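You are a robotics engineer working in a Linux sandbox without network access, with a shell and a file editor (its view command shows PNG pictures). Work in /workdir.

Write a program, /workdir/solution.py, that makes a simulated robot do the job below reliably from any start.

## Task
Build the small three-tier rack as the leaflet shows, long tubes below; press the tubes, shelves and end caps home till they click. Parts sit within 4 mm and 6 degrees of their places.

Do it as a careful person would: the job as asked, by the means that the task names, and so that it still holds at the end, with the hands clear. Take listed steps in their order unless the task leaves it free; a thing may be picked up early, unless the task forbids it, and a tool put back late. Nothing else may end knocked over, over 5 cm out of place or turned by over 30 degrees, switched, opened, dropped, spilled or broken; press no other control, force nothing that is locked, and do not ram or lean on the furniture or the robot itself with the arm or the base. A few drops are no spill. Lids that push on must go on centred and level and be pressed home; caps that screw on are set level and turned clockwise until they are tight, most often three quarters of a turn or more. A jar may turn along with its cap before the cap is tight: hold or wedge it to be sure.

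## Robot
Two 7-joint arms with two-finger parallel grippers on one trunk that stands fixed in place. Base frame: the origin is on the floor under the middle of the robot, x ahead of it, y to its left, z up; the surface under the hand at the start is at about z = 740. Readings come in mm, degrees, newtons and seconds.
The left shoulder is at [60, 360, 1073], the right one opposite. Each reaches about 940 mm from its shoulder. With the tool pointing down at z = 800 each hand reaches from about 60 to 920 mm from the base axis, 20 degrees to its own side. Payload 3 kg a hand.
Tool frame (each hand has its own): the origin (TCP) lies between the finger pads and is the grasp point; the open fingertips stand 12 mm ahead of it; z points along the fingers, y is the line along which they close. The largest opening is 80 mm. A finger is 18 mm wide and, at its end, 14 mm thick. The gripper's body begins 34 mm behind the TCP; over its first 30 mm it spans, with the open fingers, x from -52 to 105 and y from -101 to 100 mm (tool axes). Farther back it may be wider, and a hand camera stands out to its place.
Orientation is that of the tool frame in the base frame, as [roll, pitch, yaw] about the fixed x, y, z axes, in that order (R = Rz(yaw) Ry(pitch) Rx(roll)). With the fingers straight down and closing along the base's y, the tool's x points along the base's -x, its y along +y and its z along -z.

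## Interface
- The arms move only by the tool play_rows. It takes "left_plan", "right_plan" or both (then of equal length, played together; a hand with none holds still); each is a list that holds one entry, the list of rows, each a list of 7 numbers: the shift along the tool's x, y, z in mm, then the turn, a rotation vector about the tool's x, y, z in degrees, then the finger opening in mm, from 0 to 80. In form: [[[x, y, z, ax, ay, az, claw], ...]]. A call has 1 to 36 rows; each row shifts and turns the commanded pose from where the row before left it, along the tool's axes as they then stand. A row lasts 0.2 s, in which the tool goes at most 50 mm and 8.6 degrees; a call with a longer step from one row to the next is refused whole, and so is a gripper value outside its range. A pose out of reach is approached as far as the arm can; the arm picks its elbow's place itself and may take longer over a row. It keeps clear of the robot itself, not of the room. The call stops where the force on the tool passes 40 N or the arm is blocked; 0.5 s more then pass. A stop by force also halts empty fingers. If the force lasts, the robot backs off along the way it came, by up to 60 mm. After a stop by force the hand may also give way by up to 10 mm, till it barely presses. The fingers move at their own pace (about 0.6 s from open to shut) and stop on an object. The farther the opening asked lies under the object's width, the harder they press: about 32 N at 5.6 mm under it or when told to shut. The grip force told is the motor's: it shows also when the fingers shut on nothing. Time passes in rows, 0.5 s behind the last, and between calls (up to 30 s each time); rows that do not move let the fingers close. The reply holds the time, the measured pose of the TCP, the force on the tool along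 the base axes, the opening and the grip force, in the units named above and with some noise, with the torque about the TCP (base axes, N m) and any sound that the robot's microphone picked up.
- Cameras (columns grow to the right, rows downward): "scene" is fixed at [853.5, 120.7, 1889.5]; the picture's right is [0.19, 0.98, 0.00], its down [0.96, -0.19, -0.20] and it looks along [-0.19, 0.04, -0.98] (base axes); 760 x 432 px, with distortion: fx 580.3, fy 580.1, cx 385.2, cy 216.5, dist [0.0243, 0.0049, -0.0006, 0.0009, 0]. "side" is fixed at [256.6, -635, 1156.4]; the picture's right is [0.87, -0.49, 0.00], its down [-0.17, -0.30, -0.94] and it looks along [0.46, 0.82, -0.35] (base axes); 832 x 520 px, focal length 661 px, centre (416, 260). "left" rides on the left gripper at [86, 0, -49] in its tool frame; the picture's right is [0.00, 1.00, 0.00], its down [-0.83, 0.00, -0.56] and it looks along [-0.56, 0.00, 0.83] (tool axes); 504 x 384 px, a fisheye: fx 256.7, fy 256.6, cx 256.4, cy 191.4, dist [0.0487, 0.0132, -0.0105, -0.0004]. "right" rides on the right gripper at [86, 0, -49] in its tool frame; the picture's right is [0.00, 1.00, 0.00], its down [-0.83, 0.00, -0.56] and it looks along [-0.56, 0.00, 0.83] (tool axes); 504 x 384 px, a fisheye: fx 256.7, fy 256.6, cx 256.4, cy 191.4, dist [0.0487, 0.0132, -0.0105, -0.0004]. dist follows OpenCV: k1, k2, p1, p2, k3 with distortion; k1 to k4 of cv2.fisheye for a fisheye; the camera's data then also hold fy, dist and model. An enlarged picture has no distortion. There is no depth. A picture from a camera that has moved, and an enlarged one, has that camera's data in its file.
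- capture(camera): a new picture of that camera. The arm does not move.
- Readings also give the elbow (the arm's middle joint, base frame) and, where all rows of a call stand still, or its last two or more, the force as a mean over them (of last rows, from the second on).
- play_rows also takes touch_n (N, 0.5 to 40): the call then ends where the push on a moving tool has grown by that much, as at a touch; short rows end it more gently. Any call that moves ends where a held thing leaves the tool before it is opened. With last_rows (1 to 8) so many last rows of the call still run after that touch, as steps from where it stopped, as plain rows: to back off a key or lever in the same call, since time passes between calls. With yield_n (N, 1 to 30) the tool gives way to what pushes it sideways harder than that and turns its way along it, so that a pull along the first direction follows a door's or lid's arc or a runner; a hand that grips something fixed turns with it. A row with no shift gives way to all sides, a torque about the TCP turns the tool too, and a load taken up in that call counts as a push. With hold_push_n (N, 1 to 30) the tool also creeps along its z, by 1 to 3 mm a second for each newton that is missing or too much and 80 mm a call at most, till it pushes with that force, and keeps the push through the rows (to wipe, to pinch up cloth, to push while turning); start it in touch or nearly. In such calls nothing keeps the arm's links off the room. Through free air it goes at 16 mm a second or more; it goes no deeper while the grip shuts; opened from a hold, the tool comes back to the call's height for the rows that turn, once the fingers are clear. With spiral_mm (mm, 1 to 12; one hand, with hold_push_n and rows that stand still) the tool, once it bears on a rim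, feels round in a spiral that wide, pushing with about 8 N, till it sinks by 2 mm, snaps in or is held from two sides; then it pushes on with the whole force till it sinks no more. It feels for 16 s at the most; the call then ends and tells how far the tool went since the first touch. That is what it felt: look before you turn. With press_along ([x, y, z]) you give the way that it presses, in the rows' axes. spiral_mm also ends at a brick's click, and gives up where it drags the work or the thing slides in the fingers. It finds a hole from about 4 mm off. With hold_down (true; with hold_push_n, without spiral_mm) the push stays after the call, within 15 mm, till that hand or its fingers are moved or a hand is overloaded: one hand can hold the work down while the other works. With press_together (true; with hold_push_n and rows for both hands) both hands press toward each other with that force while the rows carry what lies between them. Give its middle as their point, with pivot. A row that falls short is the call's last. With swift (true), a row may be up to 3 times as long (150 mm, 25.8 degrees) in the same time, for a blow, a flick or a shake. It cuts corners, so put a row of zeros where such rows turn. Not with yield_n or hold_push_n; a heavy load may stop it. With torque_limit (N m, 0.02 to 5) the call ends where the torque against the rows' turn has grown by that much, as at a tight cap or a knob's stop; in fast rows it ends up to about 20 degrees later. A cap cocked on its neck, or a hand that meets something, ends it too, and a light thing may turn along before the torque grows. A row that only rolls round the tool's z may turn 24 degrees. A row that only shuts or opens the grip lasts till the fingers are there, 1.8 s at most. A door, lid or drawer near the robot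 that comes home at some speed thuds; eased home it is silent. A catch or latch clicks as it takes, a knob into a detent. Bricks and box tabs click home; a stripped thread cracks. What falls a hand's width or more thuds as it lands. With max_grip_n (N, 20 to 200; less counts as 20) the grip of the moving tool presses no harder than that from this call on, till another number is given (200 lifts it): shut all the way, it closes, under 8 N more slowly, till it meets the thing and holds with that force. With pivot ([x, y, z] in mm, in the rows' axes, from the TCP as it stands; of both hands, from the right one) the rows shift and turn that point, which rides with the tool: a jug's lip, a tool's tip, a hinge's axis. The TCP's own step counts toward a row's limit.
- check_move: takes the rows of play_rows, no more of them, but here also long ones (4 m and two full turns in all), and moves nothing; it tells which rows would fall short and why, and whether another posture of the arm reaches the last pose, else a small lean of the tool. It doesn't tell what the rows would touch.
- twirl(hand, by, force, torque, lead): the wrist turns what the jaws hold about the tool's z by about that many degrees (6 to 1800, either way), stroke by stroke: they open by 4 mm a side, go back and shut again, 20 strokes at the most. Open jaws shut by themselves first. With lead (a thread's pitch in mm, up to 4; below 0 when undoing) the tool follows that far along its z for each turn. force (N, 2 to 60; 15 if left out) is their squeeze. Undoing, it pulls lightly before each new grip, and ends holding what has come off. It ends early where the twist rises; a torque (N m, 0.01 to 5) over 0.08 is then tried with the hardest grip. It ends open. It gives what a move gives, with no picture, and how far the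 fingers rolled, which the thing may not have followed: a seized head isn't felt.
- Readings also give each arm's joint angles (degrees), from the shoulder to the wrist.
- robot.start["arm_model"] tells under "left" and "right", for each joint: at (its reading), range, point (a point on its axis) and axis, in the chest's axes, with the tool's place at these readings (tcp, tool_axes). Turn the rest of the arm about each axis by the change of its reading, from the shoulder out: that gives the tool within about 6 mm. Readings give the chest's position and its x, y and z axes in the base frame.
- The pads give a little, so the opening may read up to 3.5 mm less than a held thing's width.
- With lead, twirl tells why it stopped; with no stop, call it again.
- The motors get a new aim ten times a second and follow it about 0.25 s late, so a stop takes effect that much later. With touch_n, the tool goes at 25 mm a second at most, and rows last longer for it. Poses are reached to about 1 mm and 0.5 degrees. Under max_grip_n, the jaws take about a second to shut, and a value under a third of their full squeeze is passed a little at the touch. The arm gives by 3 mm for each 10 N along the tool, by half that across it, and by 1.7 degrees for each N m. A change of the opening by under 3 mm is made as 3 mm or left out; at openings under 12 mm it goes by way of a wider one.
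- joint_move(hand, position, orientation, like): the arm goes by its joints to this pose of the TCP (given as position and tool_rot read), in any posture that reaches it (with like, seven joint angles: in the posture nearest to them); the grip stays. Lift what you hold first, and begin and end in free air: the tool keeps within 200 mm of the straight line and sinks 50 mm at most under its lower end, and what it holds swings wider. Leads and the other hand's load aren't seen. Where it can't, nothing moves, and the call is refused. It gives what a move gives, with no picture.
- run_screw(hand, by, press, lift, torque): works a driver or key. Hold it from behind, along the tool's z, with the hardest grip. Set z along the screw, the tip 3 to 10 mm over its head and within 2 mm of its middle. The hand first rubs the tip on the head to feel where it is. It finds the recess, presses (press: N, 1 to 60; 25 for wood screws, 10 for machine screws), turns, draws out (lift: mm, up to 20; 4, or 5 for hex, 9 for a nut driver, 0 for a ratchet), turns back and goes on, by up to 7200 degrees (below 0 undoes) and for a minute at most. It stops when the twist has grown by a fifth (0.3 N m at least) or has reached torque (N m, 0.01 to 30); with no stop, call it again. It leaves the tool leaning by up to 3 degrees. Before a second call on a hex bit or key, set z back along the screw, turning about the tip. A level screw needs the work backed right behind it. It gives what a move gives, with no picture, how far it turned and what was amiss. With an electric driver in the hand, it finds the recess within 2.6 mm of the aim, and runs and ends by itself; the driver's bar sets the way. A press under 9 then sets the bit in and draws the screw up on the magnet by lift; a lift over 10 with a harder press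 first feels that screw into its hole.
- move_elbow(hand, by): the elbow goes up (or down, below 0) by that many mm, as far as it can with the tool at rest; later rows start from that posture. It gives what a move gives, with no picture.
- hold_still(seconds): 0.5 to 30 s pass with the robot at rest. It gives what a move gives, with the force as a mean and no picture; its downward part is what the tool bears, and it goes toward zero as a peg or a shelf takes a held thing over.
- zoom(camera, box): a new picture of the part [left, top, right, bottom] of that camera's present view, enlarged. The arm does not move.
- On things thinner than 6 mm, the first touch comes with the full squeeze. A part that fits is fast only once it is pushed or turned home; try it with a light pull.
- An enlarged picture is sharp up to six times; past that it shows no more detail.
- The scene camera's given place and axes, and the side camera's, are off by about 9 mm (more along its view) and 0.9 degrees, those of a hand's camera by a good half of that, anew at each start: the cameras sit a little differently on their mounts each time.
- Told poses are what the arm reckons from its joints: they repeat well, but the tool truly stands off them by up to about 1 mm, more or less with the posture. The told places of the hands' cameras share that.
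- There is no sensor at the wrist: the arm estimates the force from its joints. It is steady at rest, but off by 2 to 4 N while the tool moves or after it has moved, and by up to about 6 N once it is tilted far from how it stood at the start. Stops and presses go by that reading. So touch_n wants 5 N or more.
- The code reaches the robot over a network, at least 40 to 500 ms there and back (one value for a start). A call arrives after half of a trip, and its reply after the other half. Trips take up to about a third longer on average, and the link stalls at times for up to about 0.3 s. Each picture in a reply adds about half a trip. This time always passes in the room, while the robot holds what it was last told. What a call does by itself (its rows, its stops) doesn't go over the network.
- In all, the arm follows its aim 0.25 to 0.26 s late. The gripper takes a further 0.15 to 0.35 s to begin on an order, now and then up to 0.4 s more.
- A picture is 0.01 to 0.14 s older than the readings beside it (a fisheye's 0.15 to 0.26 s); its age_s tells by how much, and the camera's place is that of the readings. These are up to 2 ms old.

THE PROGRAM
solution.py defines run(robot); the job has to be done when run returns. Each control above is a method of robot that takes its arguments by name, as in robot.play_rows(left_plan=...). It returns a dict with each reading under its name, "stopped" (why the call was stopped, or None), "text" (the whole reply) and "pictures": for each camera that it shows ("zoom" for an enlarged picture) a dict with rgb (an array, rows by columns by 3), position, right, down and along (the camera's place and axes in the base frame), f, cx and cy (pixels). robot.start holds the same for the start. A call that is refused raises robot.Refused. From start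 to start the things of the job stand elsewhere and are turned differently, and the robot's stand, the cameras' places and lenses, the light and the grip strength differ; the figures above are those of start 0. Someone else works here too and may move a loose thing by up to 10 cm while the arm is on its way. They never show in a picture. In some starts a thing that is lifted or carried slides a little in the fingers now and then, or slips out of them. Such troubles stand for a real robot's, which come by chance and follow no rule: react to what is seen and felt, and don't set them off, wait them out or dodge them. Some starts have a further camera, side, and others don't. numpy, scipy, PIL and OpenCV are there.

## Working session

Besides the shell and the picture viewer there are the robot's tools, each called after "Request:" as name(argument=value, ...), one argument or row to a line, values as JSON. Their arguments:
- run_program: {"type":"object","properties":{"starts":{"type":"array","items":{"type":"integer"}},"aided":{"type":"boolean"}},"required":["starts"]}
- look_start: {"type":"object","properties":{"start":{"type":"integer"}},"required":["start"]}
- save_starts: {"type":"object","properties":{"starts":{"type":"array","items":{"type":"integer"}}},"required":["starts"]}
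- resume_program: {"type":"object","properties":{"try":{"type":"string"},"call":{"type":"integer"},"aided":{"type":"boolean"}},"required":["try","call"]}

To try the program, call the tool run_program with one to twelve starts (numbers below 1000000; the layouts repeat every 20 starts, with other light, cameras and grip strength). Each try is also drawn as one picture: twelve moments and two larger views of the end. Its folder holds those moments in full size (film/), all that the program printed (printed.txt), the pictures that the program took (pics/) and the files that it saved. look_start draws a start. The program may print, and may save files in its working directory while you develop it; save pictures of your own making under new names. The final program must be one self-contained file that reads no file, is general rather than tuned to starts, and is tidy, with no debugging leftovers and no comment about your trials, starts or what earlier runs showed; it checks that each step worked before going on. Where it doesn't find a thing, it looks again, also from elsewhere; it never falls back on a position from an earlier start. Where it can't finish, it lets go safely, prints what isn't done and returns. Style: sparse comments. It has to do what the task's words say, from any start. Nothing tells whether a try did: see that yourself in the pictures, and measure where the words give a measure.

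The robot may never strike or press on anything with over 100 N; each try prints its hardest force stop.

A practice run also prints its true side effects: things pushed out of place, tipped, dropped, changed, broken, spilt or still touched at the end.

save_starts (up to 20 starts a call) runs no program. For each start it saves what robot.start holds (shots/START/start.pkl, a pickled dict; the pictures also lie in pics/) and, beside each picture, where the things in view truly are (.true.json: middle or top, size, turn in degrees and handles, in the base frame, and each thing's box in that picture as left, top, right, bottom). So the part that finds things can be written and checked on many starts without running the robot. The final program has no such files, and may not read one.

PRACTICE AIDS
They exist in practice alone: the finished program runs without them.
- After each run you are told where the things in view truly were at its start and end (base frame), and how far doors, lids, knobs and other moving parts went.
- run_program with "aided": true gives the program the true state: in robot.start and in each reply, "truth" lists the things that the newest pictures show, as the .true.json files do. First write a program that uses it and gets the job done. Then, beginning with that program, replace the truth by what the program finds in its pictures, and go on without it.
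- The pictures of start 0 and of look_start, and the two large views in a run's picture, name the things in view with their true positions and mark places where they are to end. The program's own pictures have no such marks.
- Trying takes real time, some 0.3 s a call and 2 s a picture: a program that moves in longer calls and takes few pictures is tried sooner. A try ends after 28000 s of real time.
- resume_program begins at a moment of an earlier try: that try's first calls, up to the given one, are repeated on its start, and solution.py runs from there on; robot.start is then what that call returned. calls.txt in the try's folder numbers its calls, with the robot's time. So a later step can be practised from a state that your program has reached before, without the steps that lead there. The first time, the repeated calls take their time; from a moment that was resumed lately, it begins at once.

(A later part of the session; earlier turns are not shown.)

Request:
run_program(
  starts=[62,63,64,65,66,67,69,70,71,72,74,75],
  aided=true,
)

```text
start 62: the program ran to its end; ended at 798 s after 480 calls; force stops 0; side effects: none; picture: runs/029_start62/film.png
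truly, at the start (base frame, mm): black rack shelf middle [681.0, 141.0, 759.0], turned 106.0 degrees; stiff side panel middle [505.0, -24.0, 766.0], turned 73.0 degrees; stiff side panel middle [591.0, -80.0, 766.0], turned -179.0 degrees; stiff side panel middle [453.0, -177.0, 766.0], turned 2.0 degrees; stiff side panel middle [516.0, -174.0, 766.0], turned -161.0 degrees; long rack tube middle [695.0, -39.0, 807.0], turned -77.0 degrees; long rack tube middle [706.0, -86.0, 807.0], turned -77.0 degrees; long rack tube middle [717.0, -133.0, 807.0], turned -77.0 degrees; long rack tube middle [728.0, -180.0, 807.0], turned -77.0 degrees; blue rack shelf middle [657.0, 468.0, 759.0], turned 32.0 degrees; short rack tube middle [648.0, -50.0, 790.0], turned -77.0 degrees; short rack tube middle [659.0, -97.0, 790.0], turned -77.0 degrees; short rack tube middle [670.0, -144.0, 790.0], turned -77.0 degrees; short rack tube middle [681.0, -190.0, 790.0], turned -77.0 degrees; red rack shelf middle [441.0, 539.0, 759.0], turned -96.0 degrees; end cap middle [470.0, 327.0, 750.0], turned 82.0 degrees
truly, at the end (base frame, mm): black rack shelf middle [509.0, 55.0, 759.0], turned 45.0 degrees; stiff side panel middle [583.0, 129.0, 804.0], turned 45.0 degrees; stiff side panel middle [583.0, 130.0, 939.0], turned 45.0 degrees; stiff side panel middle [434.0, -19.0, 939.0], turned -135.0 degrees; stiff side panel middle [435.0, -20.0, 804.0], turned 45.0 degrees; long rack tube middle [620.0, 93.0, 827.0], turned -65.0 degrees; long rack tube middle [546.0, 166.0, 827.0], turned -65.0 degrees; long rack tube middle [472.0, -56.0, 827.0], turned -105.0 degrees; long rack tube middle [398.0, 17.0, 827.0], turned -45.0 degrees; blue rack shelf middle [509.0, 55.0,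 894.0], turned 45.0 degrees; short rack tube middle [620.0, 93.0, 944.0], turned -15.0 degrees; short rack tube middle [546.0, 166.0, 944.0], turned -55.0 degrees; short rack tube middle [472.0, -56.0, 944.0], turned -106.0 degrees; short rack tube middle [398.0, 17.0, 944.0], turned -44.0 degrees; red rack shelf middle [509.0, 55.0, 994.0], turned -135.0 degrees; end cap middle [620.0, 93.0, 1018.0], turned 57.0 degrees
Trouble: the end cap isn't where it was
The rack is built.

start 63: the program ran to its end; ended at 888 s after 471 calls; force stops 0; side effects: none; picture: runs/029_start63/film.png
truly, at the start (base frame, mm): black rack shelf middle [725.0, 192.0, 759.0], turned -93.0 degrees; stiff side panel middle [667.0, -3.0, 766.0], turned 79.0 degrees; stiff side panel middle [547.0, -166.0, 766.0], turned -95.0 degrees; stiff side panel middle [550.0, -246.0, 766.0], turned -112.0 degrees; stiff side panel middle [504.0, -54.0, 766.0], turned 128.0 degrees; long rack tube middle [835.0, -56.0, 807.0], turned -93.0 degrees; long rack tube middle [832.0, -104.0, 807.0], turned -93.0 degrees; long rack tube middle [830.0, -152.0, 807.0], turned -93.0 degrees; long rack tube middle [828.0, -200.0, 807.0], turned -93.0 degrees; blue rack shelf middle [854.0, 524.0, 759.0], turned -1.0 degrees; short rack tube middle [787.0, -54.0, 790.0], turned -93.0 degrees; short rack tube middle [784.0, -102.0, 790.0], turned -93.0 degrees; short rack tube middle [782.0, -149.0, 790.0], turned -93.0 degrees; short rack tube middle [780.0, -197.0, 790.0], turned -93.0 degrees; red rack shelf middle [594.0, 524.0, 759.0], turned -113.0 degrees; end cap middle [746.0, 401.0, 750.0], turned -19.0 degrees
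truly, at the end (base frame, mm): black rack shelf middle [561.0, -6.0, 759.0], turned -89.0 degrees; stiff side panel middle [561.0, 99.0, 804.0], turned 91.0 degrees; stiff side panel middle [560.0, 99.0, 939.0], turned -89.0 degrees; stiff side panel middle [563.0, -110.0, 939.0], turned -89.0 degrees; stiff side panel middle [562.0, -111.0, 804.0], turned 91.0 degrees; long rack tube middle [511.0, -111.0, 827.0], turned -79.0 degrees; long rack tube middle [615.0, -110.0, 827.0], turned -109.0 degrees; long rack tube middle [508.0, 99.0, 827.0], turned -79.0 degrees; long rack tube middle [612.0, 100.0, 827.0], turned -89.0 degrees; blue rack shelf middle [561.0, -6.0, 894.0], turned -89.0 degrees; short rack tube middle [511.0, -111.0, 944.0], turned -100.0 degrees; short rack tube middle [615.0, -110.0, 944.0], turned -120.0 degrees; short rack tube middle [508.0, 99.0, 944.0], turned -100.0 degrees; short rack tube middle [612.0, 100.0, 944.0], turned -100.0 degrees; red rack shelf middle [561.0, -6.0, 994.0], turned -90.0 degrees; end cap middle [613.0, 100.0, 1018.0], turned -47.0 degrees
Trouble: the end cap isn't where it was
The rack is built.

start 64: the program ran to its end; ended at 765 s after 460 calls; force stops 0; side effects: none; picture: runs/029_start64/film.png
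truly, at the start (base frame, mm): black rack shelf middle [638.0, 318.0, 759.0], turned 40.0 degrees; stiff side panel middle [435.0, 267.0, 766.0], turned 176.0 degrees; stiff side panel middle [527.0, -38.0, 766.0], turned 108.0 degrees; stiff side panel middle [763.0, -127.0, 766.0], turned 78.0 degrees; stiff side panel middle [508.0, 92.0, 766.0], turned 131.0 degrees; long rack tube middle [738.0, 88.0, 807.0], turned -97.0 degrees; long rack tube middle [732.0, 40.0, 807.0], turned -97.0 degrees; long rack tube middle [726.0, -8.0, 807.0], turned -97.0 degrees; long rack tube middle [720.0, -55.0, 807.0], turned -97.0 degrees; blue rack shelf middle [765.0, 582.0, 759.0], turned -132.0 degrees; short rack tube middle [690.0, 94.0, 790.0], turned -97.0 degrees; short rack tube middle [684.0, 46.0, 790.0], turned -97.0 degrees; short rack tube middle [678.0, -2.0, 790.0], turned -97.0 degrees; short rack tube middle [672.0, -49.0, 790.0], turned -97.0 degrees; red rack shelf middle [537.0, 613.0, 759.0], turned 90.0 degrees; end cap middle [440.0, 443.0, 750.0], turned -111.0 degrees
truly, at the end (base frame, mm): black rack shelf middle [485.0, 38.0, 759.0], turned 89.0 degrees; stiff side panel middle [486.0, 143.0, 804.0], turned -90.0 degrees; stiff side panel middle [486.0, 142.0, 939.0], turned 89.0 degrees; stiff side panel middle [483.0, -68.0, 804.0], turned 89.0 degrees; stiff side panel middle [484.0, -67.0, 939.0], turned 89.0 degrees; long rack tube middle [434.0, 143.0, 827.0], turned -112.0 degrees; long rack tube middle [538.0, 142.0, 827.0], turned -60.0 degrees; long rack tube middle [432.0, -67.0, 827.0], turned -89.0 degrees; long rack tube middle [536.0, -68.0, 827.0], turned -111.0 degrees; blue rack shelf middle [485.0, 38.0, 894.0],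 turned -91.0 degrees; short rack tube middle [431.0, -66.0, 944.0], turned -120.0 degrees; short rack tube middle [434.0, 144.0, 944.0], turned -70.0 degrees; short rack tube middle [538.0, 142.0, 944.0], turned -60.0 degrees; short rack tube middle [535.0, -68.0, 944.0], turned -91.0 degrees; red rack shelf middle [485.0, 38.0, 994.0], turned 89.0 degrees; end cap middle [535.0, -68.0, 1018.0], turned -142.0 degrees
Trouble: the end cap isn't where it was
The rack is built.

start 65: the program ran to its end; ended at 941 s after 536 calls; force stops 0; side effects: none; picture: runs/029_start65/film.png
truly, at the start (base frame, mm): black rack shelf middle [634.0, 155.0, 759.0], turned 96.0 degrees; stiff side panel middle [563.0, -101.0, 766.0], turned 99.0 degrees; stiff side panel middle [576.0, -207.0, 766.0], turned 99.0 degrees; stiff side panel middle [545.0, -317.0, 766.0], turned -118.0 degrees; stiff side panel middle [530.0, -254.0, 766.0], turned -90.0 degrees; long rack tube middle [775.0, -120.0, 807.0], turned -91.0 degrees; long rack tube middle [775.0, -168.0, 807.0], turned -91.0 degrees; long rack tube middle [774.0, -216.0, 807.0], turned -91.0 degrees; long rack tube middle [774.0, -264.0, 807.0], turned -91.0 degrees; blue rack shelf middle [726.0, 444.0, 759.0], turned 68.0 degrees; short rack tube middle [727.0, -120.0, 790.0], turned -91.0 degrees; short rack tube middle [727.0, -168.0, 790.0], turned -91.0 degrees; short rack tube middle [726.0, -216.0, 790.0], turned -91.0 degrees; short rack tube middle [726.0, -264.0, 790.0], turned -91.0 degrees; red rack shelf middle [539.0, 511.0, 759.0], turned -89.0 degrees; end cap middle [474.0, 343.0, 750.0], turned 68.0 degrees
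truly, at the end (base frame, mm): black rack shelf middle [506.0, 50.0, 759.0], turned 86.0 degrees; stiff side panel middle [513.0, 155.0, 939.0], turned 85.0 degrees; stiff side panel middle [497.0, -55.0, 804.0], turned 86.0 degrees; stiff side panel middle [499.0, -55.0, 939.0], turned -94.0 degrees; stiff side panel middle [513.0, 156.0, 804.0], turned 86.0 degrees; long rack tube middle [461.0, 159.0, 827.0], turned -64.0 degrees; long rack tube middle [565.0, 152.0, 827.0], turned -94.0 degrees; long rack tube middle [603.0, -69.0, 745.0], turned -86.0 degrees; long rack tube middle [446.0, -51.0, 827.0], turned -66.0 degrees; blue rack shelf middle [506.0, 50.0, 894.0], turned 86.0 degrees; short rack tube middle [565.0, 152.0, 944.0], turned -94.0 degrees; short rack tube middle [461.0, 159.0, 944.0], turned -95.0 degrees; short rack tube middle [550.0, -58.0, 944.0], turned -104.0 degrees; short rack tube middle [446.0, -51.0, 944.0], turned -65.0 degrees; red rack shelf middle [506.0, 50.0, 994.0], turned -94.0 degrees; end cap middle [461.0, 159.0, 1018.0], turned 70.0 degrees
Trouble: the long tube won't go onto its seat
Trouble: the long tube won't go onto its seat
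The long tube was pressed, but no click was heard.
The rack is built.

start 66: the program ran to its end; ended at 905 s after 460 calls; force stops 0; side effects: none; picture: runs/029_start66/film.png
truly, at the start (base frame, mm): black rack shelf middle [740.0, 322.0, 759.0], turned -80.0 degrees; stiff side panel middle [564.0, 40.0, 766.0], turned 158.0 degrees; stiff side panel middle [579.0, -170.0, 766.0], turned 78.0 degrees; stiff side panel middle [679.0, 43.0, 766.0], turned 170.0 degrees; stiff side panel middle [478.0, -76.0, 766.0], turned 1.0 degrees; long rack tube middle [789.0, 24.0, 807.0], turned -90.0 degrees; long rack tube middle [789.0, -24.0, 807.0], turned -90.0 degrees; long rack tube middle [789.0, -72.0, 807.0], turned -90.0 degrees; long rack tube middle [789.0, -120.0, 807.0], turned -90.0 degrees; blue rack shelf middle [748.0, 606.0, 759.0], turned 169.0 degrees; short rack tube middle [741.0, 23.0, 790.0], turned -90.0 degrees; short rack tube middle [741.0, -25.0, 790.0], turned -90.0 degrees; short rack tube middle [741.0, -73.0, 790.0], turned -90.0 degrees; short rack tube middle [741.0, -121.0, 790.0], turned -90.0 degrees; red rack shelf middle [541.0, 536.0, 759.0], turned -91.0 degrees; end cap middle [507.0, 262.0, 750.0], turned -94.0 degrees
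truly, at the end (base frame, mm): black rack shelf middle [546.0, 0.0, 759.0], turned 91.0 degrees; stiff side panel middle [549.0, -105.0, 939.0], turned -89.0 degrees; stiff side panel middle [549.0, -106.0, 804.0], turned 91.0 degrees; stiff side panel middle [544.0, 104.0, 939.0], turned -88.0 degrees; stiff side panel middle [543.0, 105.0, 804.0], turned 91.0 degrees; long rack tube middle [595.0, 106.0, 827.0], turned -69.0 degrees; long rack tube middle [491.0, 103.0, 827.0], turned -89.0 degrees; long rack tube middle [496.0, -107.0, 827.0], turned -97.0 degrees; long rack tube middle [600.0, -104.0, 827.0], turned -120.0 degrees; blue rack shelf middle [546.0, 0.0, 894.0], turned 91.0 degrees; short rack tube middle [595.0, 106.0, 944.0], turned -68.0 degrees; short rack tube middle [496.0, -107.0, 944.0], turned -89.0 degrees; short rack tube middle [491.0, 103.0, 944.0], turned -100.0 degrees; short rack tube middle [600.0, -104.0, 944.0], turned -89.0 degrees; red rack shelf middle [546.0, 0.0, 994.0], turned -89.0 degrees; end cap middle [595.0, 106.0, 1018.0], turned -84.0 degrees
Trouble: the blue shelf left the fingers
The rack is built.

start 67: the program ran to its end; ended at 780 s after 459 calls; force stops 0; side effects: none; picture: runs/029_start67/film.png
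truly, at the start (base frame, mm): black rack shelf middle [607.0, 149.0, 759.0], turned -90.0 degrees; stiff side panel middle [428.0, -15.0, 766.0], turned 95.0 degrees; stiff side panel middle [483.0, -170.0, 766.0], turned 64.0 degrees; stiff side panel middle [517.0, -314.0, 766.0], turned -86.0 degrees; stiff side panel middle [377.0, -297.0, 766.0], turned 120.0 degrees; long rack tube middle [664.0, -105.0, 807.0], turned -102.0 degrees; long rack tube middle [654.0, -152.0, 807.0], turned -102.0 degrees; long rack tube middle [644.0, -199.0, 807.0], turned -102.0 degrees; long rack tube middle [634.0, -246.0, 807.0], turned -102.0 degrees; blue rack shelf middle [582.0, 404.0, 759.0], turned -13.0 degrees; short rack tube middle [617.0, -95.0, 790.0], turned -102.0 degrees; short rack tube middle [607.0, -142.0, 790.0], turned -102.0 degrees; short rack tube middle [597.0, -189.0, 790.0], turned -102.0 degrees; short rack tube middle [587.0, -236.0, 790.0], turned -102.0 degrees; red rack shelf middle [376.0, 475.0, 759.0], turned 89.0 degrees; end cap middle [416.0, 272.0, 750.0], turned -6.0 degrees
truly, at the end (base frame, mm): black rack shelf middle [472.0, 37.0, 759.0], turned -135.0 degrees; stiff side panel middle [546.0, 112.0, 804.0], turned 45.0 degrees; stiff side panel middle [398.0, -37.0, 804.0], turned 45.0 degrees; stiff side panel middle [545.0, 111.0, 939.0], turned -135.0 degrees; stiff side panel middle [397.0, -38.0, 939.0], turned 45.0 degrees; long rack tube middle [582.0, 76.0, 827.0], turned -95.0 degrees; long rack tube middle [509.0, 149.0, 827.0], turned -95.0 degrees; long rack tube middle [435.0, -74.0, 827.0], turned -106.0 degrees; long rack tube middle [361.0, -1.0, 827.0], turned -55.0 degrees; blue rack shelf middle [472.0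, 37.0, 894.0], turned -135.0 degrees; short rack tube middle [582.0, 76.0, 944.0], turned -104.0 degrees; short rack tube middle [508.0, 149.0, 944.0], turned -63.0 degrees; short rack tube middle [435.0, -74.0, 944.0], turned -104.0 degrees; short rack tube middle [361.0, -1.0, 944.0], turned -65.0 degrees; red rack shelf middle [472.0, 37.0, 994.0], turned 45.0 degrees; end cap middle [582.0, 76.0, 1018.0], turned -40.0 degrees
The rack is built.

start 69: the program ran to its end; ended at 916 s after 505 calls; force stops 1, the hardest at 40 N; side effects: none; picture: runs/029_start69/film.png
truly, at the start (base frame, mm): black rack shelf middle [718.0, 189.0, 759.0], turned 59.0 degrees; stiff side panel middle [667.0, -140.0, 766.0], turned 179.0 degrees; stiff side panel middle [527.0, -12.0, 766.0], turned -84.0 degrees; stiff side panel middle [530.0, -222.0, 766.0], turned -76.0 degrees; stiff side panel middle [556.0, -141.0, 766.0], turned -116.0 degrees; long rack tube middle [832.0, -36.0, 807.0], turned -113.0 degrees; long rack tube middle [814.0, -80.0, 807.0], turned -113.0 degrees; long rack tube middle [795.0, -124.0, 807.0], turned -113.0 degrees; long rack tube middle [777.0, -169.0, 807.0], turned -113.0 degrees; blue rack shelf middle [886.0, 531.0, 759.0], turned 179.0 degrees; short rack tube middle [788.0, -17.0, 790.0], turned -113.0 degrees; short rack tube middle [770.0, -62.0, 790.0], turned -113.0 degrees; short rack tube middle [751.0, -106.0, 790.0], turned -113.0 degrees; short rack tube middle [732.0, -150.0, 790.0], turned -113.0 degrees; red rack shelf middle [541.0, 520.0, 759.0], turned 85.0 degrees; end cap middle [707.0, 408.0, 750.0], turned -3.0 degrees
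truly, at the end (base frame, mm): black rack shelf middle [526.0, 32.0, 759.0], turned 88.0 degrees; stiff side panel middle [524.0, -73.0, 939.0], turned -91.0 degrees; stiff side panel middle [529.0, 137.0, 804.0], turned -92.0 degrees; stiff side panel middle [524.0, -73.0, 804.0], turned -92.0 degrees; stiff side panel middle [529.0, 137.0, 939.0], turned -91.0 degrees; long rack tube middle [472.0, -71.0, 827.0], turned -101.0 degrees; long rack tube middle [575.0, -74.0, 827.0], turned -112.0 degrees; long rack tube middle [477.0, 139.0, 827.0], turned -93.0 degrees; long rack tube middle [581.0, 136.0, 827.0], turned -102.0 degrees; blue rack shelf middle [526.0, 32.0, 894.0], turned 89.0 degrees; short rack tube middle [472.0, -71.0, 944.0], turned -80.0 degrees; short rack tube middle [576.0, -74.0, 944.0], turned -111.0 degrees; short rack tube middle [581.0, 136.0, 944.0], turned -102.0 degrees; short rack tube middle [477.0, 138.0, 944.0], turned -80.0 degrees; red rack shelf middle [526.0, 32.0, 994.0], turned 89.0 degrees; end cap middle [581.0, 136.0, 1018.0], turned -15.0 degrees
Trouble: the side panel left the fingers
Trouble: the end cap left the fingers
The rack is built.

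start 70: the program ran to its end; ended at 939 s after 463 calls; force stops 0; side effects: none; picture: runs/029_start70/film.png
truly, at the start (base frame, mm): black rack shelf middle [703.0, 200.0, 759.0], turned 102.0 degrees; stiff side panel middle [523.0, -32.0, 766.0], turned -108.0 degrees; stiff side panel middle [591.0, -98.0, 766.0], turned -94.0 degrees; stiff side panel middle [530.0, 38.0, 766.0], turned 77.0 degrees; stiff side panel middle [530.0, -157.0, 766.0], turned 94.0 degrees; long rack tube middle [783.0, -48.0, 807.0], turned -103.0 degrees; long rack tube middle [773.0, -95.0, 807.0], turned -103.0 degrees; long rack tube middle [762.0, -141.0, 807.0], turned -103.0 degrees; long rack tube middle [751.0, -188.0, 807.0], turned -103.0 degrees; blue rack shelf middle [770.0, 510.0, 759.0], turned -94.0 degrees; short rack tube middle [736.0, -37.0, 790.0], turned -103.0 degrees; short rack tube middle [726.0, -84.0, 790.0], turned -103.0 degrees; short rack tube middle [715.0, -131.0, 790.0], turned -103.0 degrees; short rack tube middle [704.0, -177.0, 790.0], turned -103.0 degrees; red rack shelf middle [545.0, 500.0, 759.0], turned -97.0 degrees; end cap middle [580.0, 218.0, 750.0], turned -136.0 degrees
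truly, at the end (base frame, mm): black rack shelf middle [527.0, -32.0, 759.0], turned 89.0 degrees; stiff side panel middle [529.0, 73.0, 804.0], turned -91.0 degrees; stiff side panel middle [525.0, -137.0, 939.0], turned -92.0 degrees; stiff side panel middle [531.0, 73.0, 939.0], turned 89.0 degrees; stiff side panel middle [525.0, -137.0, 804.0], turned 89.0 degrees; long rack tube middle [474.0, -136.0, 827.0], turned -100.0 degrees; long rack tube middle [577.0, -138.0, 827.0], turned -112.0 degrees; long rack tube middle [581.0, 72.0, 827.0], turned -112.0 degrees; long rack tube middle [477.0, 74.0, 827.0], turned -72.0 degrees; blue rack shelf middle [527.0, -32.0, 894.0], turned -91.0 degrees; short rack tube middle [478.0, 74.0, 944.0], turned -80.0 degrees; short rack tube middle [582.0, 71.0, 944.0], turned -101.0 degrees; short rack tube middle [577.0, -138.0, 944.0], turned -122.0 degrees; short rack tube middle [473.0, -136.0, 944.0], turned -92.0 degrees; red rack shelf middle [527.0, -32.0, 994.0], turned -91.0 degrees; end cap middle [577.0, -139.0, 1018.0], turned -137.0 degrees
The rack is built.

start 71: the program ran to its end; ended at 1018 s after 582 calls; force stops 1, the hardest at 40 N; side effects: none; picture: runs/029_start71/film.png
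truly, at the start (base frame, mm): black rack shelf middle [610.0, 182.0, 759.0], turned -90.0 degrees; stiff side panel middle [728.0, 117.0, 766.0], turned 23.0 degrees; stiff side panel middle [746.0, -52.0, 766.0], turned -13.0 degrees; stiff side panel middle [434.0, -167.0, 766.0], turned 55.0 degrees; stiff side panel middle [434.0, -52.0, 766.0], turned 79.0 degrees; long rack tube middle [590.0, -61.0, 807.0], turned -92.0 degrees; long rack tube middle [588.0, -109.0, 807.0], turned -92.0 degrees; long rack tube middle [586.0, -157.0, 807.0], turned -92.0 degrees; long rack tube middle [584.0, -205.0, 807.0], turned -92.0 degrees; blue rack shelf middle [696.0, 442.0, 759.0], turned -82.0 degrees; short rack tube middle [542.0, -59.0, 790.0], turned -92.0 degrees; short rack tube middle [540.0, -107.0, 790.0], turned -92.0 degrees; short rack tube middle [538.0, -155.0, 790.0], turned -92.0 degrees; short rack tube middle [536.0, -203.0, 790.0], turned -92.0 degrees; red rack shelf middle [535.0, 475.0, 759.0], turned 94.0 degrees; end cap middle [439.0, 259.0, 750.0], turned -54.0 degrees
truly, at the end (base frame, mm): black rack shelf middle [511.0, 93.0, 759.0], turned -180.0 degrees; stiff side panel middle [406.0, 91.0, 804.0], turned 0.0 degrees; stiff side panel middle [616.0, 94.0, 804.0], turned 0.0 degrees; stiff side panel middle [617.0, 93.0, 939.0], turned -179.0 degrees; stiff side panel middle [727.0, 0.0, 749.0], turned -67.0 degrees; long rack tube middle [616.0, 146.0, 827.0], turned -59.0 degrees; long rack tube middle [617.0, 42.0, 827.0], turned -110.0 degrees; long rack tube middle [406.0, 144.0, 827.0], turned -78.0 degrees; long rack tube middle [407.0, 40.0, 827.0], turned -59.0 degrees; blue rack shelf middle [511.0, 93.0, 894.0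], turned -180.0 degrees; short rack tube middle [407.0, 40.0, 944.0], turned -109.0 degrees; short rack tube middle [616.0, 146.0, 944.0], turned -59.0 degrees; short rack tube middle [617.0, 42.0, 944.0], turned -100.0 degrees; short rack tube middle [406.0, 144.0, 944.0], turned -49.0 degrees; red rack shelf middle [535.0, 475.0, 759.0], turned 94.0 degrees; end cap middle [439.0, 259.0, 750.0], turned -54.0 degrees
Trouble: the blue shelf isn't where it was
Trouble: the side panel left the fingers
Trouble: the side panel isn't where it was
Not found yet: side panel
Trouble: the side panel isn't where it was
Not found yet: side panel
Not found yet: side panel
Trouble: no way to place the side panel
Trouble: the side panel isn't where it was
Stopped: too many troubles. Not fitted: side panel, red shelf, end cap, end cap, end cap, end cap

start 72: the program ran to its end; ended at 921 s after 515 calls; force stops 0; side effects: none; picture: runs/029_start72/film.png
truly, at the start (base frame, mm): black rack shelf middle [627.0, 321.0, 759.0], turned 92.0 degrees; stiff side panel middle [674.0, -145.0, 766.0], turned 94.0 degrees; stiff side panel middle [442.0, -122.0, 766.0], turned -80.0 degrees; stiff side panel middle [582.0, -49.0, 766.0], turned 21.0 degrees; stiff side panel middle [594.0, 121.0, 766.0], turned -175.0 degrees; long rack tube middle [754.0, 116.0, 807.0], turned -93.0 degrees; long rack tube middle [751.0, 68.0, 807.0], turned -93.0 degrees; long rack tube middle [749.0, 21.0, 807.0], turned -93.0 degrees; long rack tube middle [747.0, -27.0, 807.0], turned -93.0 degrees; blue rack shelf middle [684.0, 610.0, 759.0], turned -107.0 degrees; short rack tube middle [706.0, 119.0, 790.0], turned -93.0 degrees; short rack tube middle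 [704.0, 71.0, 790.0], turned -93.0 degrees; short rack tube middle [701.0, 23.0, 790.0], turned -93.0 degrees; short rack tube middle [699.0, -25.0, 790.0], turned -93.0 degrees; red rack shelf middle [475.0, 579.0, 759.0], turned -103.0 degrees; end cap middle [432.0, 414.0, 750.0], turned -169.0 degrees
truly, at the end (base frame, mm): black rack shelf middle [454.0, -20.0, 759.0], turned 91.0 degrees; stiff side panel middle [455.0, -124.0, 804.0], turned 91.0 degrees; stiff side panel middle [453.0, 86.0, 804.0], turned -89.0 degrees; stiff side panel middle [454.0, -125.0, 939.0], turned 90.0 degrees; stiff side panel middle [454.0, 85.0, 939.0], turned -90.0 degrees; long rack tube middle [505.0, 86.0, 827.0], turned 178.0 degrees; long rack tube middle [401.0, 85.0, 827.0], turned -110.0 degrees; long rack tube middle [403.0, -125.0, 827.0], turned -89.0 degrees; long rack tube middle [507.0, -124.0, 827.0], turned -110.0 degrees; blue rack shelf middle [454.0, -20.0, 894.0], turned -90.0 degrees; short rack tube middle [401.0, 85.0, 944.0], turned -110.0 degrees; short rack tube middle [505.0, 86.0, 944.0], turned -70.0 degrees; short rack tube middle [403.0, -125.0, 944.0], turned -112.0 degrees; short rack tube middle [507.0, -124.0, 944.0], turned -111.0 degrees; red rack shelf middle [454.0, -20.0, 994.0], turned 90.0 degrees; end cap middle [507.0, -124.0, 1018.0], turned 102.0 degrees
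Trouble: the side panel left the fingers
Trouble: the blue shelf left the fingers
Trouble: the blue shelf isn't where it was
The rack is built.

start 74: the program ran to its end; ended at 1119 s after 678 calls; force stops 1, the hardest at 40 N; side effects: none; picture: runs/029_start74/film.png
truly, at the start (base frame, mm): black rack shelf middle [690.0, 272.0, 759.0], turned 87.0 degrees; stiff side panel middle [428.0, 31.0, 766.0], turned -31.0 degrees; stiff side panel middle [583.0, -6.0, 766.0], turned -153.0 degrees; stiff side panel middle [479.0, -139.0, 766.0], turned 86.0 degrees; stiff side panel middle [499.0, -219.0, 766.0], turned -118.0 degrees; long rack tube middle [750.0, 45.0, 807.0], turned -93.0 degrees; long rack tube middle [748.0, -3.0, 807.0], turned -93.0 degrees; long rack tube middle [746.0, -51.0, 807.0], turned -93.0 degrees; long rack tube middle [744.0, -99.0, 807.0], turned -93.0 degrees; blue rack shelf middle [652.0, 539.0, 759.0], turned -72.0 degrees; short rack tube middle [702.0, 47.0, 790.0], turned -93.0 degrees; short rack tube middle [700.0, -1.0, 790.0], turned -93.0 degrees; short rack tube middle [698.0, -49.0, 790.0], turned -93.0 degrees; short rack tube middle [696.0, -97.0, 790.0], turned -93.0 degrees; red rack shelf middle [453.0, 509.0, 759.0], turned -96.0 degrees; end cap middle [362.0, 300.0, 750.0], turned 141.0 degrees
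truly, at the end (base frame, mm): black rack shelf middle [517.0, 3.0, 759.0], turned 90.0 degrees; stiff side panel middle [517.0, 109.0, 939.0], turned 90.0 degrees; stiff side panel middle [517.0, 108.0, 804.0], turned 90.0 degrees; stiff side panel middle [517.0, -102.0, 939.0], turned 90.0 degrees; stiff side panel middle [517.0, -102.0, 804.0], turned -91.0 degrees; long rack tube middle [465.0, 108.0, 827.0], turned -170.0 degrees; long rack tube middle [465.0, -102.0, 827.0], turned -91.0 degrees; long rack tube middle [569.0, -102.0, 827.0], turned -111.0 degrees; long rack tube middle [500.0, 94.0, 760.0], turned -81.0 degrees; blue rack shelf middle [517.0, 3.0, 894.0], turned -90.0 degrees; short rack tube middle [465.0, -102.0, 944.0], turned -120.0 degrees; short rack tube middle [569.0, 108.0, 944.0], turned -70.0 degrees; short rack tube middle [465.0, 108.0, 944.0], turned -70.0 degrees; short rack tube middle [569.0, -102.0, 944.0], turned -91.0 degrees; red rack shelf middle [517.0, 3.0, 994.0], turned -90.0 degrees; end cap middle [431.0, 290.0, 750.0], turned -136.0 degrees
Trouble: the side panel left the fingers
Trouble: the end cap left the fingers
The long tube was pressed, but no click was heard.
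Trouble: the end cap isn't where it was
Trouble: the end cap isn't where it was
Trouble: the fingers missed the end cap
Trouble: the end cap isn't where it was
Trouble: the fingers missed the end cap
Stopped: too many troubles. Not fitted: end cap

start 75: the program ran to its end; ended at 882 s after 441 calls; force stops 0; side effects: none; picture: runs/029_start75/film.png
truly, at the start (base frame, mm): black rack shelf middle [526.0, 177.0, 759.0], turned 100.0 degrees; stiff side panel middle [329.0, -155.0, 766.0], turned -180.0 degrees; stiff side panel middle [407.0, -20.0, 766.0], turned 126.0 degrees; stiff side panel middle [448.0, -144.0, 766.0], turned 114.0 degrees; stiff side panel middle [511.0, -23.0, 766.0], turned -6.0 degrees; long rack tube middle [709.0, -143.0, 807.0], turned -111.0 degrees; long rack tube middle [692.0, -188.0, 807.0], turned -111.0 degrees; long rack tube middle [675.0, -233.0, 807.0], turned -111.0 degrees; long rack tube middle [658.0, -278.0, 807.0], turned -111.0 degrees; blue rack shelf middle [724.0, 464.0, 759.0], turned 89.0 degrees; short rack tube middle [665.0, -126.0, 790.0], turned -111.0 degrees; short rack tube middle [647.0, -171.0, 790.0], turned -111.0 degrees; short rack tube middle [630.0, -216.0, 790.0], turned -111.0 degrees; short rack tube middle [613.0, -260.0, 790.0], turned -111.0 degrees; red rack shelf middle [428.0, 462.0, 759.0], turned -92.0 degrees; end cap middle [394.0, 270.0, 750.0], turned -19.0 degrees
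truly, at the end (base frame, mm): black rack shelf middle [507.0, 17.0, 759.0], turned 75.0 degrees; stiff side panel middle [536.0, 119.0, 804.0], turned -105.0 degrees; stiff side panel middle [480.0, -85.0, 939.0], turned 74.0 degrees; stiff side panel middle [480.0, -84.0, 804.0], turned 75.0 degrees; stiff side panel middle [535.0, 118.0, 939.0], turned 75.0 degrees; long rack tube middle [586.0, 104.0, 827.0], turned -96.0 degrees; long rack tube middle [485.0, 132.0, 827.0], turned -96.0 degrees; long rack tube middle [530.0, -98.0, 827.0], turned -116.0 degrees; long rack tube middle [429.0, -70.0, 827.0], turned -85.0 degrees; blue rack shelf middle [507.0, 17.0, 894.0], turned 75.0 degrees; short rack tube middle [586.0, 104.0, 944.0], turned -96.0 degrees; short rack tube middle [485.0, 132.0, 944.0], turned -86.0 degrees; short rack tube middle [530.0, -98.0, 944.0], turned -116.0 degrees; short rack tube middle [429.0, -70.0, 944.0], turned -76.0 degrees; red rack shelf middle [507.0, 17.0, 994.0], turned -105.0 degrees; end cap middle [429.0, -70.0, 1018.0], turned -15.0 degrees
The rack is built.
```

```bash
cd /workdir; for s in 66 69 71 72 74; do echo == $s; grep -vE 'large|panel \[|\] cap \[|tubes|mount|straight|pic o|true|align|rack 0' runs/029_start$s/log.txt | grep -E -B3 -A1 'TROUBLE.*left the' | sed -E 's/stopped in row ([0-9]+) \((left|right) hand\):/r\1/; s/; the commanded pose.* \{/ {/; s/ +/ /g' | cut -c1-200; done
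```

```text
== 66
[459|548] PICK blue shelf left [745.42 604.43] 4.17 79.44 0.0 
[468|554] seen blue shelf 0.85 [746.71 605.08 739.6 ] 169.04 [ 1.28 0.65 -0.5 ] T[1.3 0.9 0.4] tilt 0/0.0 dyaw -0
[476|559] .. left [643.7 625.4 796.3] [-0.22 -0.07 0.8 -0.1 0.1 0. ] [ 0.1 -1. -0.8] 0.0 r3 the held thing left the tool {'stopped in row 3 (left hand)': 'the held thing left the tool; the commanded p
[476|559] TROUBLE the blue shelf left the fingers
[518|600] WORLD o043 [('red s', 539, 535), ('blue ', 747, 609), ('tube ', 764, -51), ('short', 740, -75), ('short', 741, -123), ('short', 740, -27), ('short', 740, 21), ('side ', 725, 362), ('side ', 
== 69
[207|332] PICK side panel right [ 666.28 -141.78] 7.47 58.78 0.0 SLEEVE ASIDE
[218|338] seen side panel 0.86 [ 666.62 -139.74 740.03] -0.93 [0.34 2.04 0.07] T[ 0.4 -0.3 -0. ] tilt 0/0.0 dyaw -0
[227|343] .. right [653.5 -29.4 844.1] [12.03 -8.95 1.56 0.1 0.2 0.23] [ 1. 0.9 -1.2] 0.0 r7 the held thing left the tool {'stopped in row 7 (right hand)': 'the held thing left the tool; the commanded
[227|343] TROUBLE the side panel left the fingers
[264|410] WORLD o019 [('red s', 541, 519), ('blue ', 886, 529), ('tube ', 781, -95), ('long ', 813, -82), ('long ', 832, -38), ('long ', 794, -127), ('long ', 775, -171), ('short', 731, -152), ('short
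--
[803|921] PICK end cap left [553.17 352.39] 0.83 0.0 0.0 
[808|924] seen end cap 0.77 [553.39 353.47 739.83] 0.0 [ 0.22 1.08 -0.17] -
[814|928] .. left [554.6 354.1 786.3] [ 0.4 -0.3 0.3 -0. -0. 0. ] [-0.6 -0.3 -3.7] 0.0 r3 the held thing left the tool {'stopped in row 3 (left hand)': 'the held thing left the tool; the commanded pos
[814|928] TROUBLE the end cap left the fingers
[848|955] WORLD o084 [('tube ', 780, -92), ('end c', 553, 354), ('end c', 489, 253)]
== 71
[641|784] .. right [ 742.6 -178.4 871.7] [ 0.49 -2.36 -1.05 0.4 0. 0.21] [0. 0.7 1.1] 30.4 
[642|786] seen side panel 0.8 [ 743.55 -174.57 740.27] 79.12 [0.02 1.6 0.25] T[-0.5 0.6 -0.3] tilt 0/0.0 dyaw -0
[652|794] .. right [ 664.6 -8.1 1012.3] [ 99.86 -45.95 59.09 0.39 0.27 37.7 ] [-0.4 1.1 0.8] 0.0 r12 the held thing left the tool {'heard': 'thud', 'stopped in row 12 (right hand)': 'the held thing le
[652|794] TROUBLE the side panel left the fingers
[688|830] WORLD o064 [('red s', 534, 475), ('tube ', 563, -136), ('side ', 434, -168), ('side ', 347, -110), ('end c', 704, -234), ('end c', 399, 559), ('end c', 399, 362), ('end c', 439, 259)]
== 72
[207|351] PICK side panel left [582.22 -49.63] 4.99 -69.23 0.0 ASIDE
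[212|355] seen side panel 0.81 [582.07 -50.13 740.13] 21.49 [-0.15 -0.51 0.12] T[-0.1 1.1 -0.1] tilt 0/0.0 dyaw -0
[220|361] .. left [614.6 96.2 847.8] [ -96.77 -151.28 0.41 0.25 -0.3 12.71] [-0.9 0.2 -1.1] 0.0 r6 the held thing left the tool {'stopped in row 6 (left hand)': 'the held thing left the tool; the comm
[220|361] TROUBLE the side panel left the fingers
[253|402] WORLD o019 [('red s', 475, 578), ('blue ', 683, 609), ('tube ', 726, 44), ('long ', 753, 114), ('long ', 751, 66), ('long ', 749, 18), ('long ', 747, -30), ('short', 705, 117), ('short', 703
--
[462|592] PICK blue shelf left [683.35 608.8 ] 4.83 -17.35 0.0 
[471|599] seen blue shelf 0.79 [683.35 609.75 740.26] 72.78 [0.01 0.95 0.2 ] T[ 0.6 0.3 -0.3] tilt 0/0.0 dyaw 0
[479|606] .. left [653. 508.6 795.2] [ 0.07 -0.44 0.5 -0. 0. -0. ] [-1.3 -0.7 -0.4] 0.0 r3 the held thing left the tool {'stopped in row 3 (left hand)': 'the held thing left the tool; the commanded po
[479|606] TROUBLE the blue shelf left the fingers
[512|647] WORLD o044 [('red s', 475, 578), ('blue ', 684, 608), ('tube ', 726, 44), ('short', 705, 117), ('short', 703, 69), ('short', 701, 21), ('short', 699, -27), ('side ', 635, 396), ('side ', 653
== 74
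[164|330] .. right [579.2 -3.9 873.5] [-2.03 1.83 0.7 -0.2 0.2 -0.38] [ 0.4 -1.3 0.3] 30.5 
[166|332] seen side panel 0.7 [582.87 -4.88 740.13] 27.44 [1.12 0.02 0.14] T[ 0.1 -1.1 -0.1] tilt 0/0.0 dyaw -0
[174|338] .. right [ 654.3 -136.7 918.1] [ 25.38 105.67 -69.67 -0.04 -0.21 -42.74] [-0.4 1.2 -0.9] 0.0 r10 the held thing left the tool {'heard': 'thud', 'stopped in row 10 (right hand)': 'the held th
[174|338] TROUBLE the side panel left the fingers
[206|377] WORLD o014 [('red s', 453, 509), ('blue ', 652, 538), ('tube ', 723, -24), ('black', 689, 271), ('long ', 744, -97), ('long ', 746, -49), ('long ', 750, 47), ('long ', 748, -1), ('short', 70
--
[336|500] seen end cap 0.79 [361. 299.62 740.18] -0.0 [-0.33 -0.94 0.16] T[ 1. 0.4 -0.2] tilt 0/0.0 dyaw -39
[339|502] .. left [361.3 299.7 754.1] [ 0.41 -0.13 0.87 0.13 0.2 0.2 ] [1.3 0.3 0.6] 41.9 r6 the force on the tool passed its limit at 40 N (the readings {'stopped in row 6 (left hand)': 'the force on
[345|508] .. left [434.2 289. 830.1] [ 8.22 255.96 -15.8 -20.36 -0.39 -148.9 ] [-0.8 -0.7 0.3] 0.0 r9 the held thing left the tool {'stopped in row 9 (left hand)': 'the held thing left the tool; the c
[345|508] TROUBLE the end cap left the fingers
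[375|534] .. right [ 641.9 -90.2 1098.3] [-1.9 -0.2 1.74 0.5 -0.3 0.2 ] [ 0.4 -0.4 0.2] 30.2 
```

```bash
cd /workdir && grep -vE 'large|panel \[|\] cap \[|tubes|mount|straight|\] rack' runs/029_start65/log.txt | awk '/PICK long/{n++} n>=1' | grep -m1 -B75 'pressed False' | grep -E 'PICK|held|true|short|TROUB|press|\.\.' | sed -E 's/stopped in row ([0-9]+) \((left|right) hand\):/r\1/; s/the force on the tool changed.*/touch/; s/ +/ /g' | cut -c1-170 | tail -32; grep -n -E 'PICK long|DONE long' runs/029_start65/log.txt | cut -c1-90
```

```text
[431|615] pic o056_held
[431|615] true T[5. 0.3 7.2] tilt 1/8.1 dyaw -6
[433|619] held long tube 0.58 [ 1.18 -0.32 0.27 0.11 2. -0. ] or 0.79 [-7.33 -0.13 10.1 0.41 13.86 -0.05]
[433|619] pic o058_held
[433|619] true T[ 4. 0.2 -1.3] tilt 7/12.1 dyaw -6
[435|622] held long tube 0.69 [ 1.52 -0.18 -0.01 0.19 2.49 -0. ] or 0.82 [-3.87 0.12 11.7 0.52 9.88 -0.04]
[435|622] pic o060_held
[435|622] true T[4.4 0.2 7.4] tilt 5/11.2 dyaw -6
[438|624] .. right [533. -70.8 894.8] [-2.8 -0.08 -4.76 0. -0.3 0. ] [ 2.4 -1.3 12.4] 9.1 
[439|625] .. right [532.1 -72. 894.7] [ -5.21 -0.32 -21.05 0. -0. 0. ] [ 3.2 -0.1 0.6] 9.1 r3 touch
[439|625] short 21.69 [ 3.2 -0.1 0.6] [0. 0.43 0.36]
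[443|631] held long tube 0.63 [ 0.98 -0.21 -0.31 -0.03 2.42 -0. ] or 0.82 [-7.5 0.11 10.55 0.39 15.8 -0.05]
[443|631] pic o062_held
[443|631] true T[5.4 0.3 7.9] tilt 6/0.2 dyaw -6
[446|633] .. right [546.1 -57.4 894.8] [-0.29 -0.82 -3.83 -0.1 -0.2 0. ] [ 1.2 -0.5 8.5] 9.1 
[447|634] .. right [545.4 -56.8 894.3] [ -0.92 -0.12 -19.83 -0.1 -0. 0. ] [ 2.7 -1.2 -1.2] 9.1 r4 touch
[447|634] short 19.85 [ 2.7 -1.2 -1.2] [0.24 0.26 0.07]
[451|639] held long tube 0.52 [ 0.53 -0.41 -0.45 -0.03 1.55 -0. ] or 0.61 [-8.83 -0.16 11.59 0.45 16.06 -0.06]
[451|639] pic o064_held
[451|639] true T[7.3 0. 7.7] tilt 7/1.3 dyaw -6
[453|641] held long tube 0.55 [ 1.09 -0.2 -0.15 0.04 2.24 -0. ] or 0.82 [-5.25 0.12 11.12 0.54 12.18 -0.06]
[453|641] pic o066_held
[453|641] true T[ 4.7 0.2 -2.9] tilt 8/10.6 dyaw -6
[455|644] held long tube 0.59 [ 1.39 -0.26 -0.22 0.07 2.39 -0. ] or 0.24 [ 11.58 -0.45 -10.11 -0.4 -14.53 -0.06]
[455|644] pic o068_held
[455|644] true T[5.7 0.5 6.8] tilt 2/9.5 dyaw -6
[457|647] held long tube 0.55 [ 1.01 -0.48 -0.37 0.04 2.3 -0. ] or 0.75 [-9.75 -0.17 11.65 0.49 16.03 -0.07]
[457|647] pic o070_held
[457|647] true T[6.2 0.3 7.7] tilt 7/0.3 dyaw -6
[462|650] short 0.4 [ 2.7 -2.4 0.6] [0.22 0.16 0.24]
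[464|652] press False -10.1 [ 2.1 -0.3 1.1]
[483|659] pressed False -19.9 [-0.5 0.8 2.2]
105:[254|416] PICK long tube right [ 774.41 -169.15] 1.66 49.27 0.0  
118:[280|438] DONE long tube 17
119:[282|439] PICK long tube right [ 775.02 -121.16] 2.61 19.27 0.0  
131:[305|459] DONE long tube 16
132:[308|460] PICK long tube right [ 773.8  -217.15] 0.12 49.27 0.0  
306:[464|652] DONE long tube 15
309:[490|663] PICK long tube right [ 773.18 -265.14] 0.0 9.27 0.0  
322:[517|683] DONE long tube 14
```

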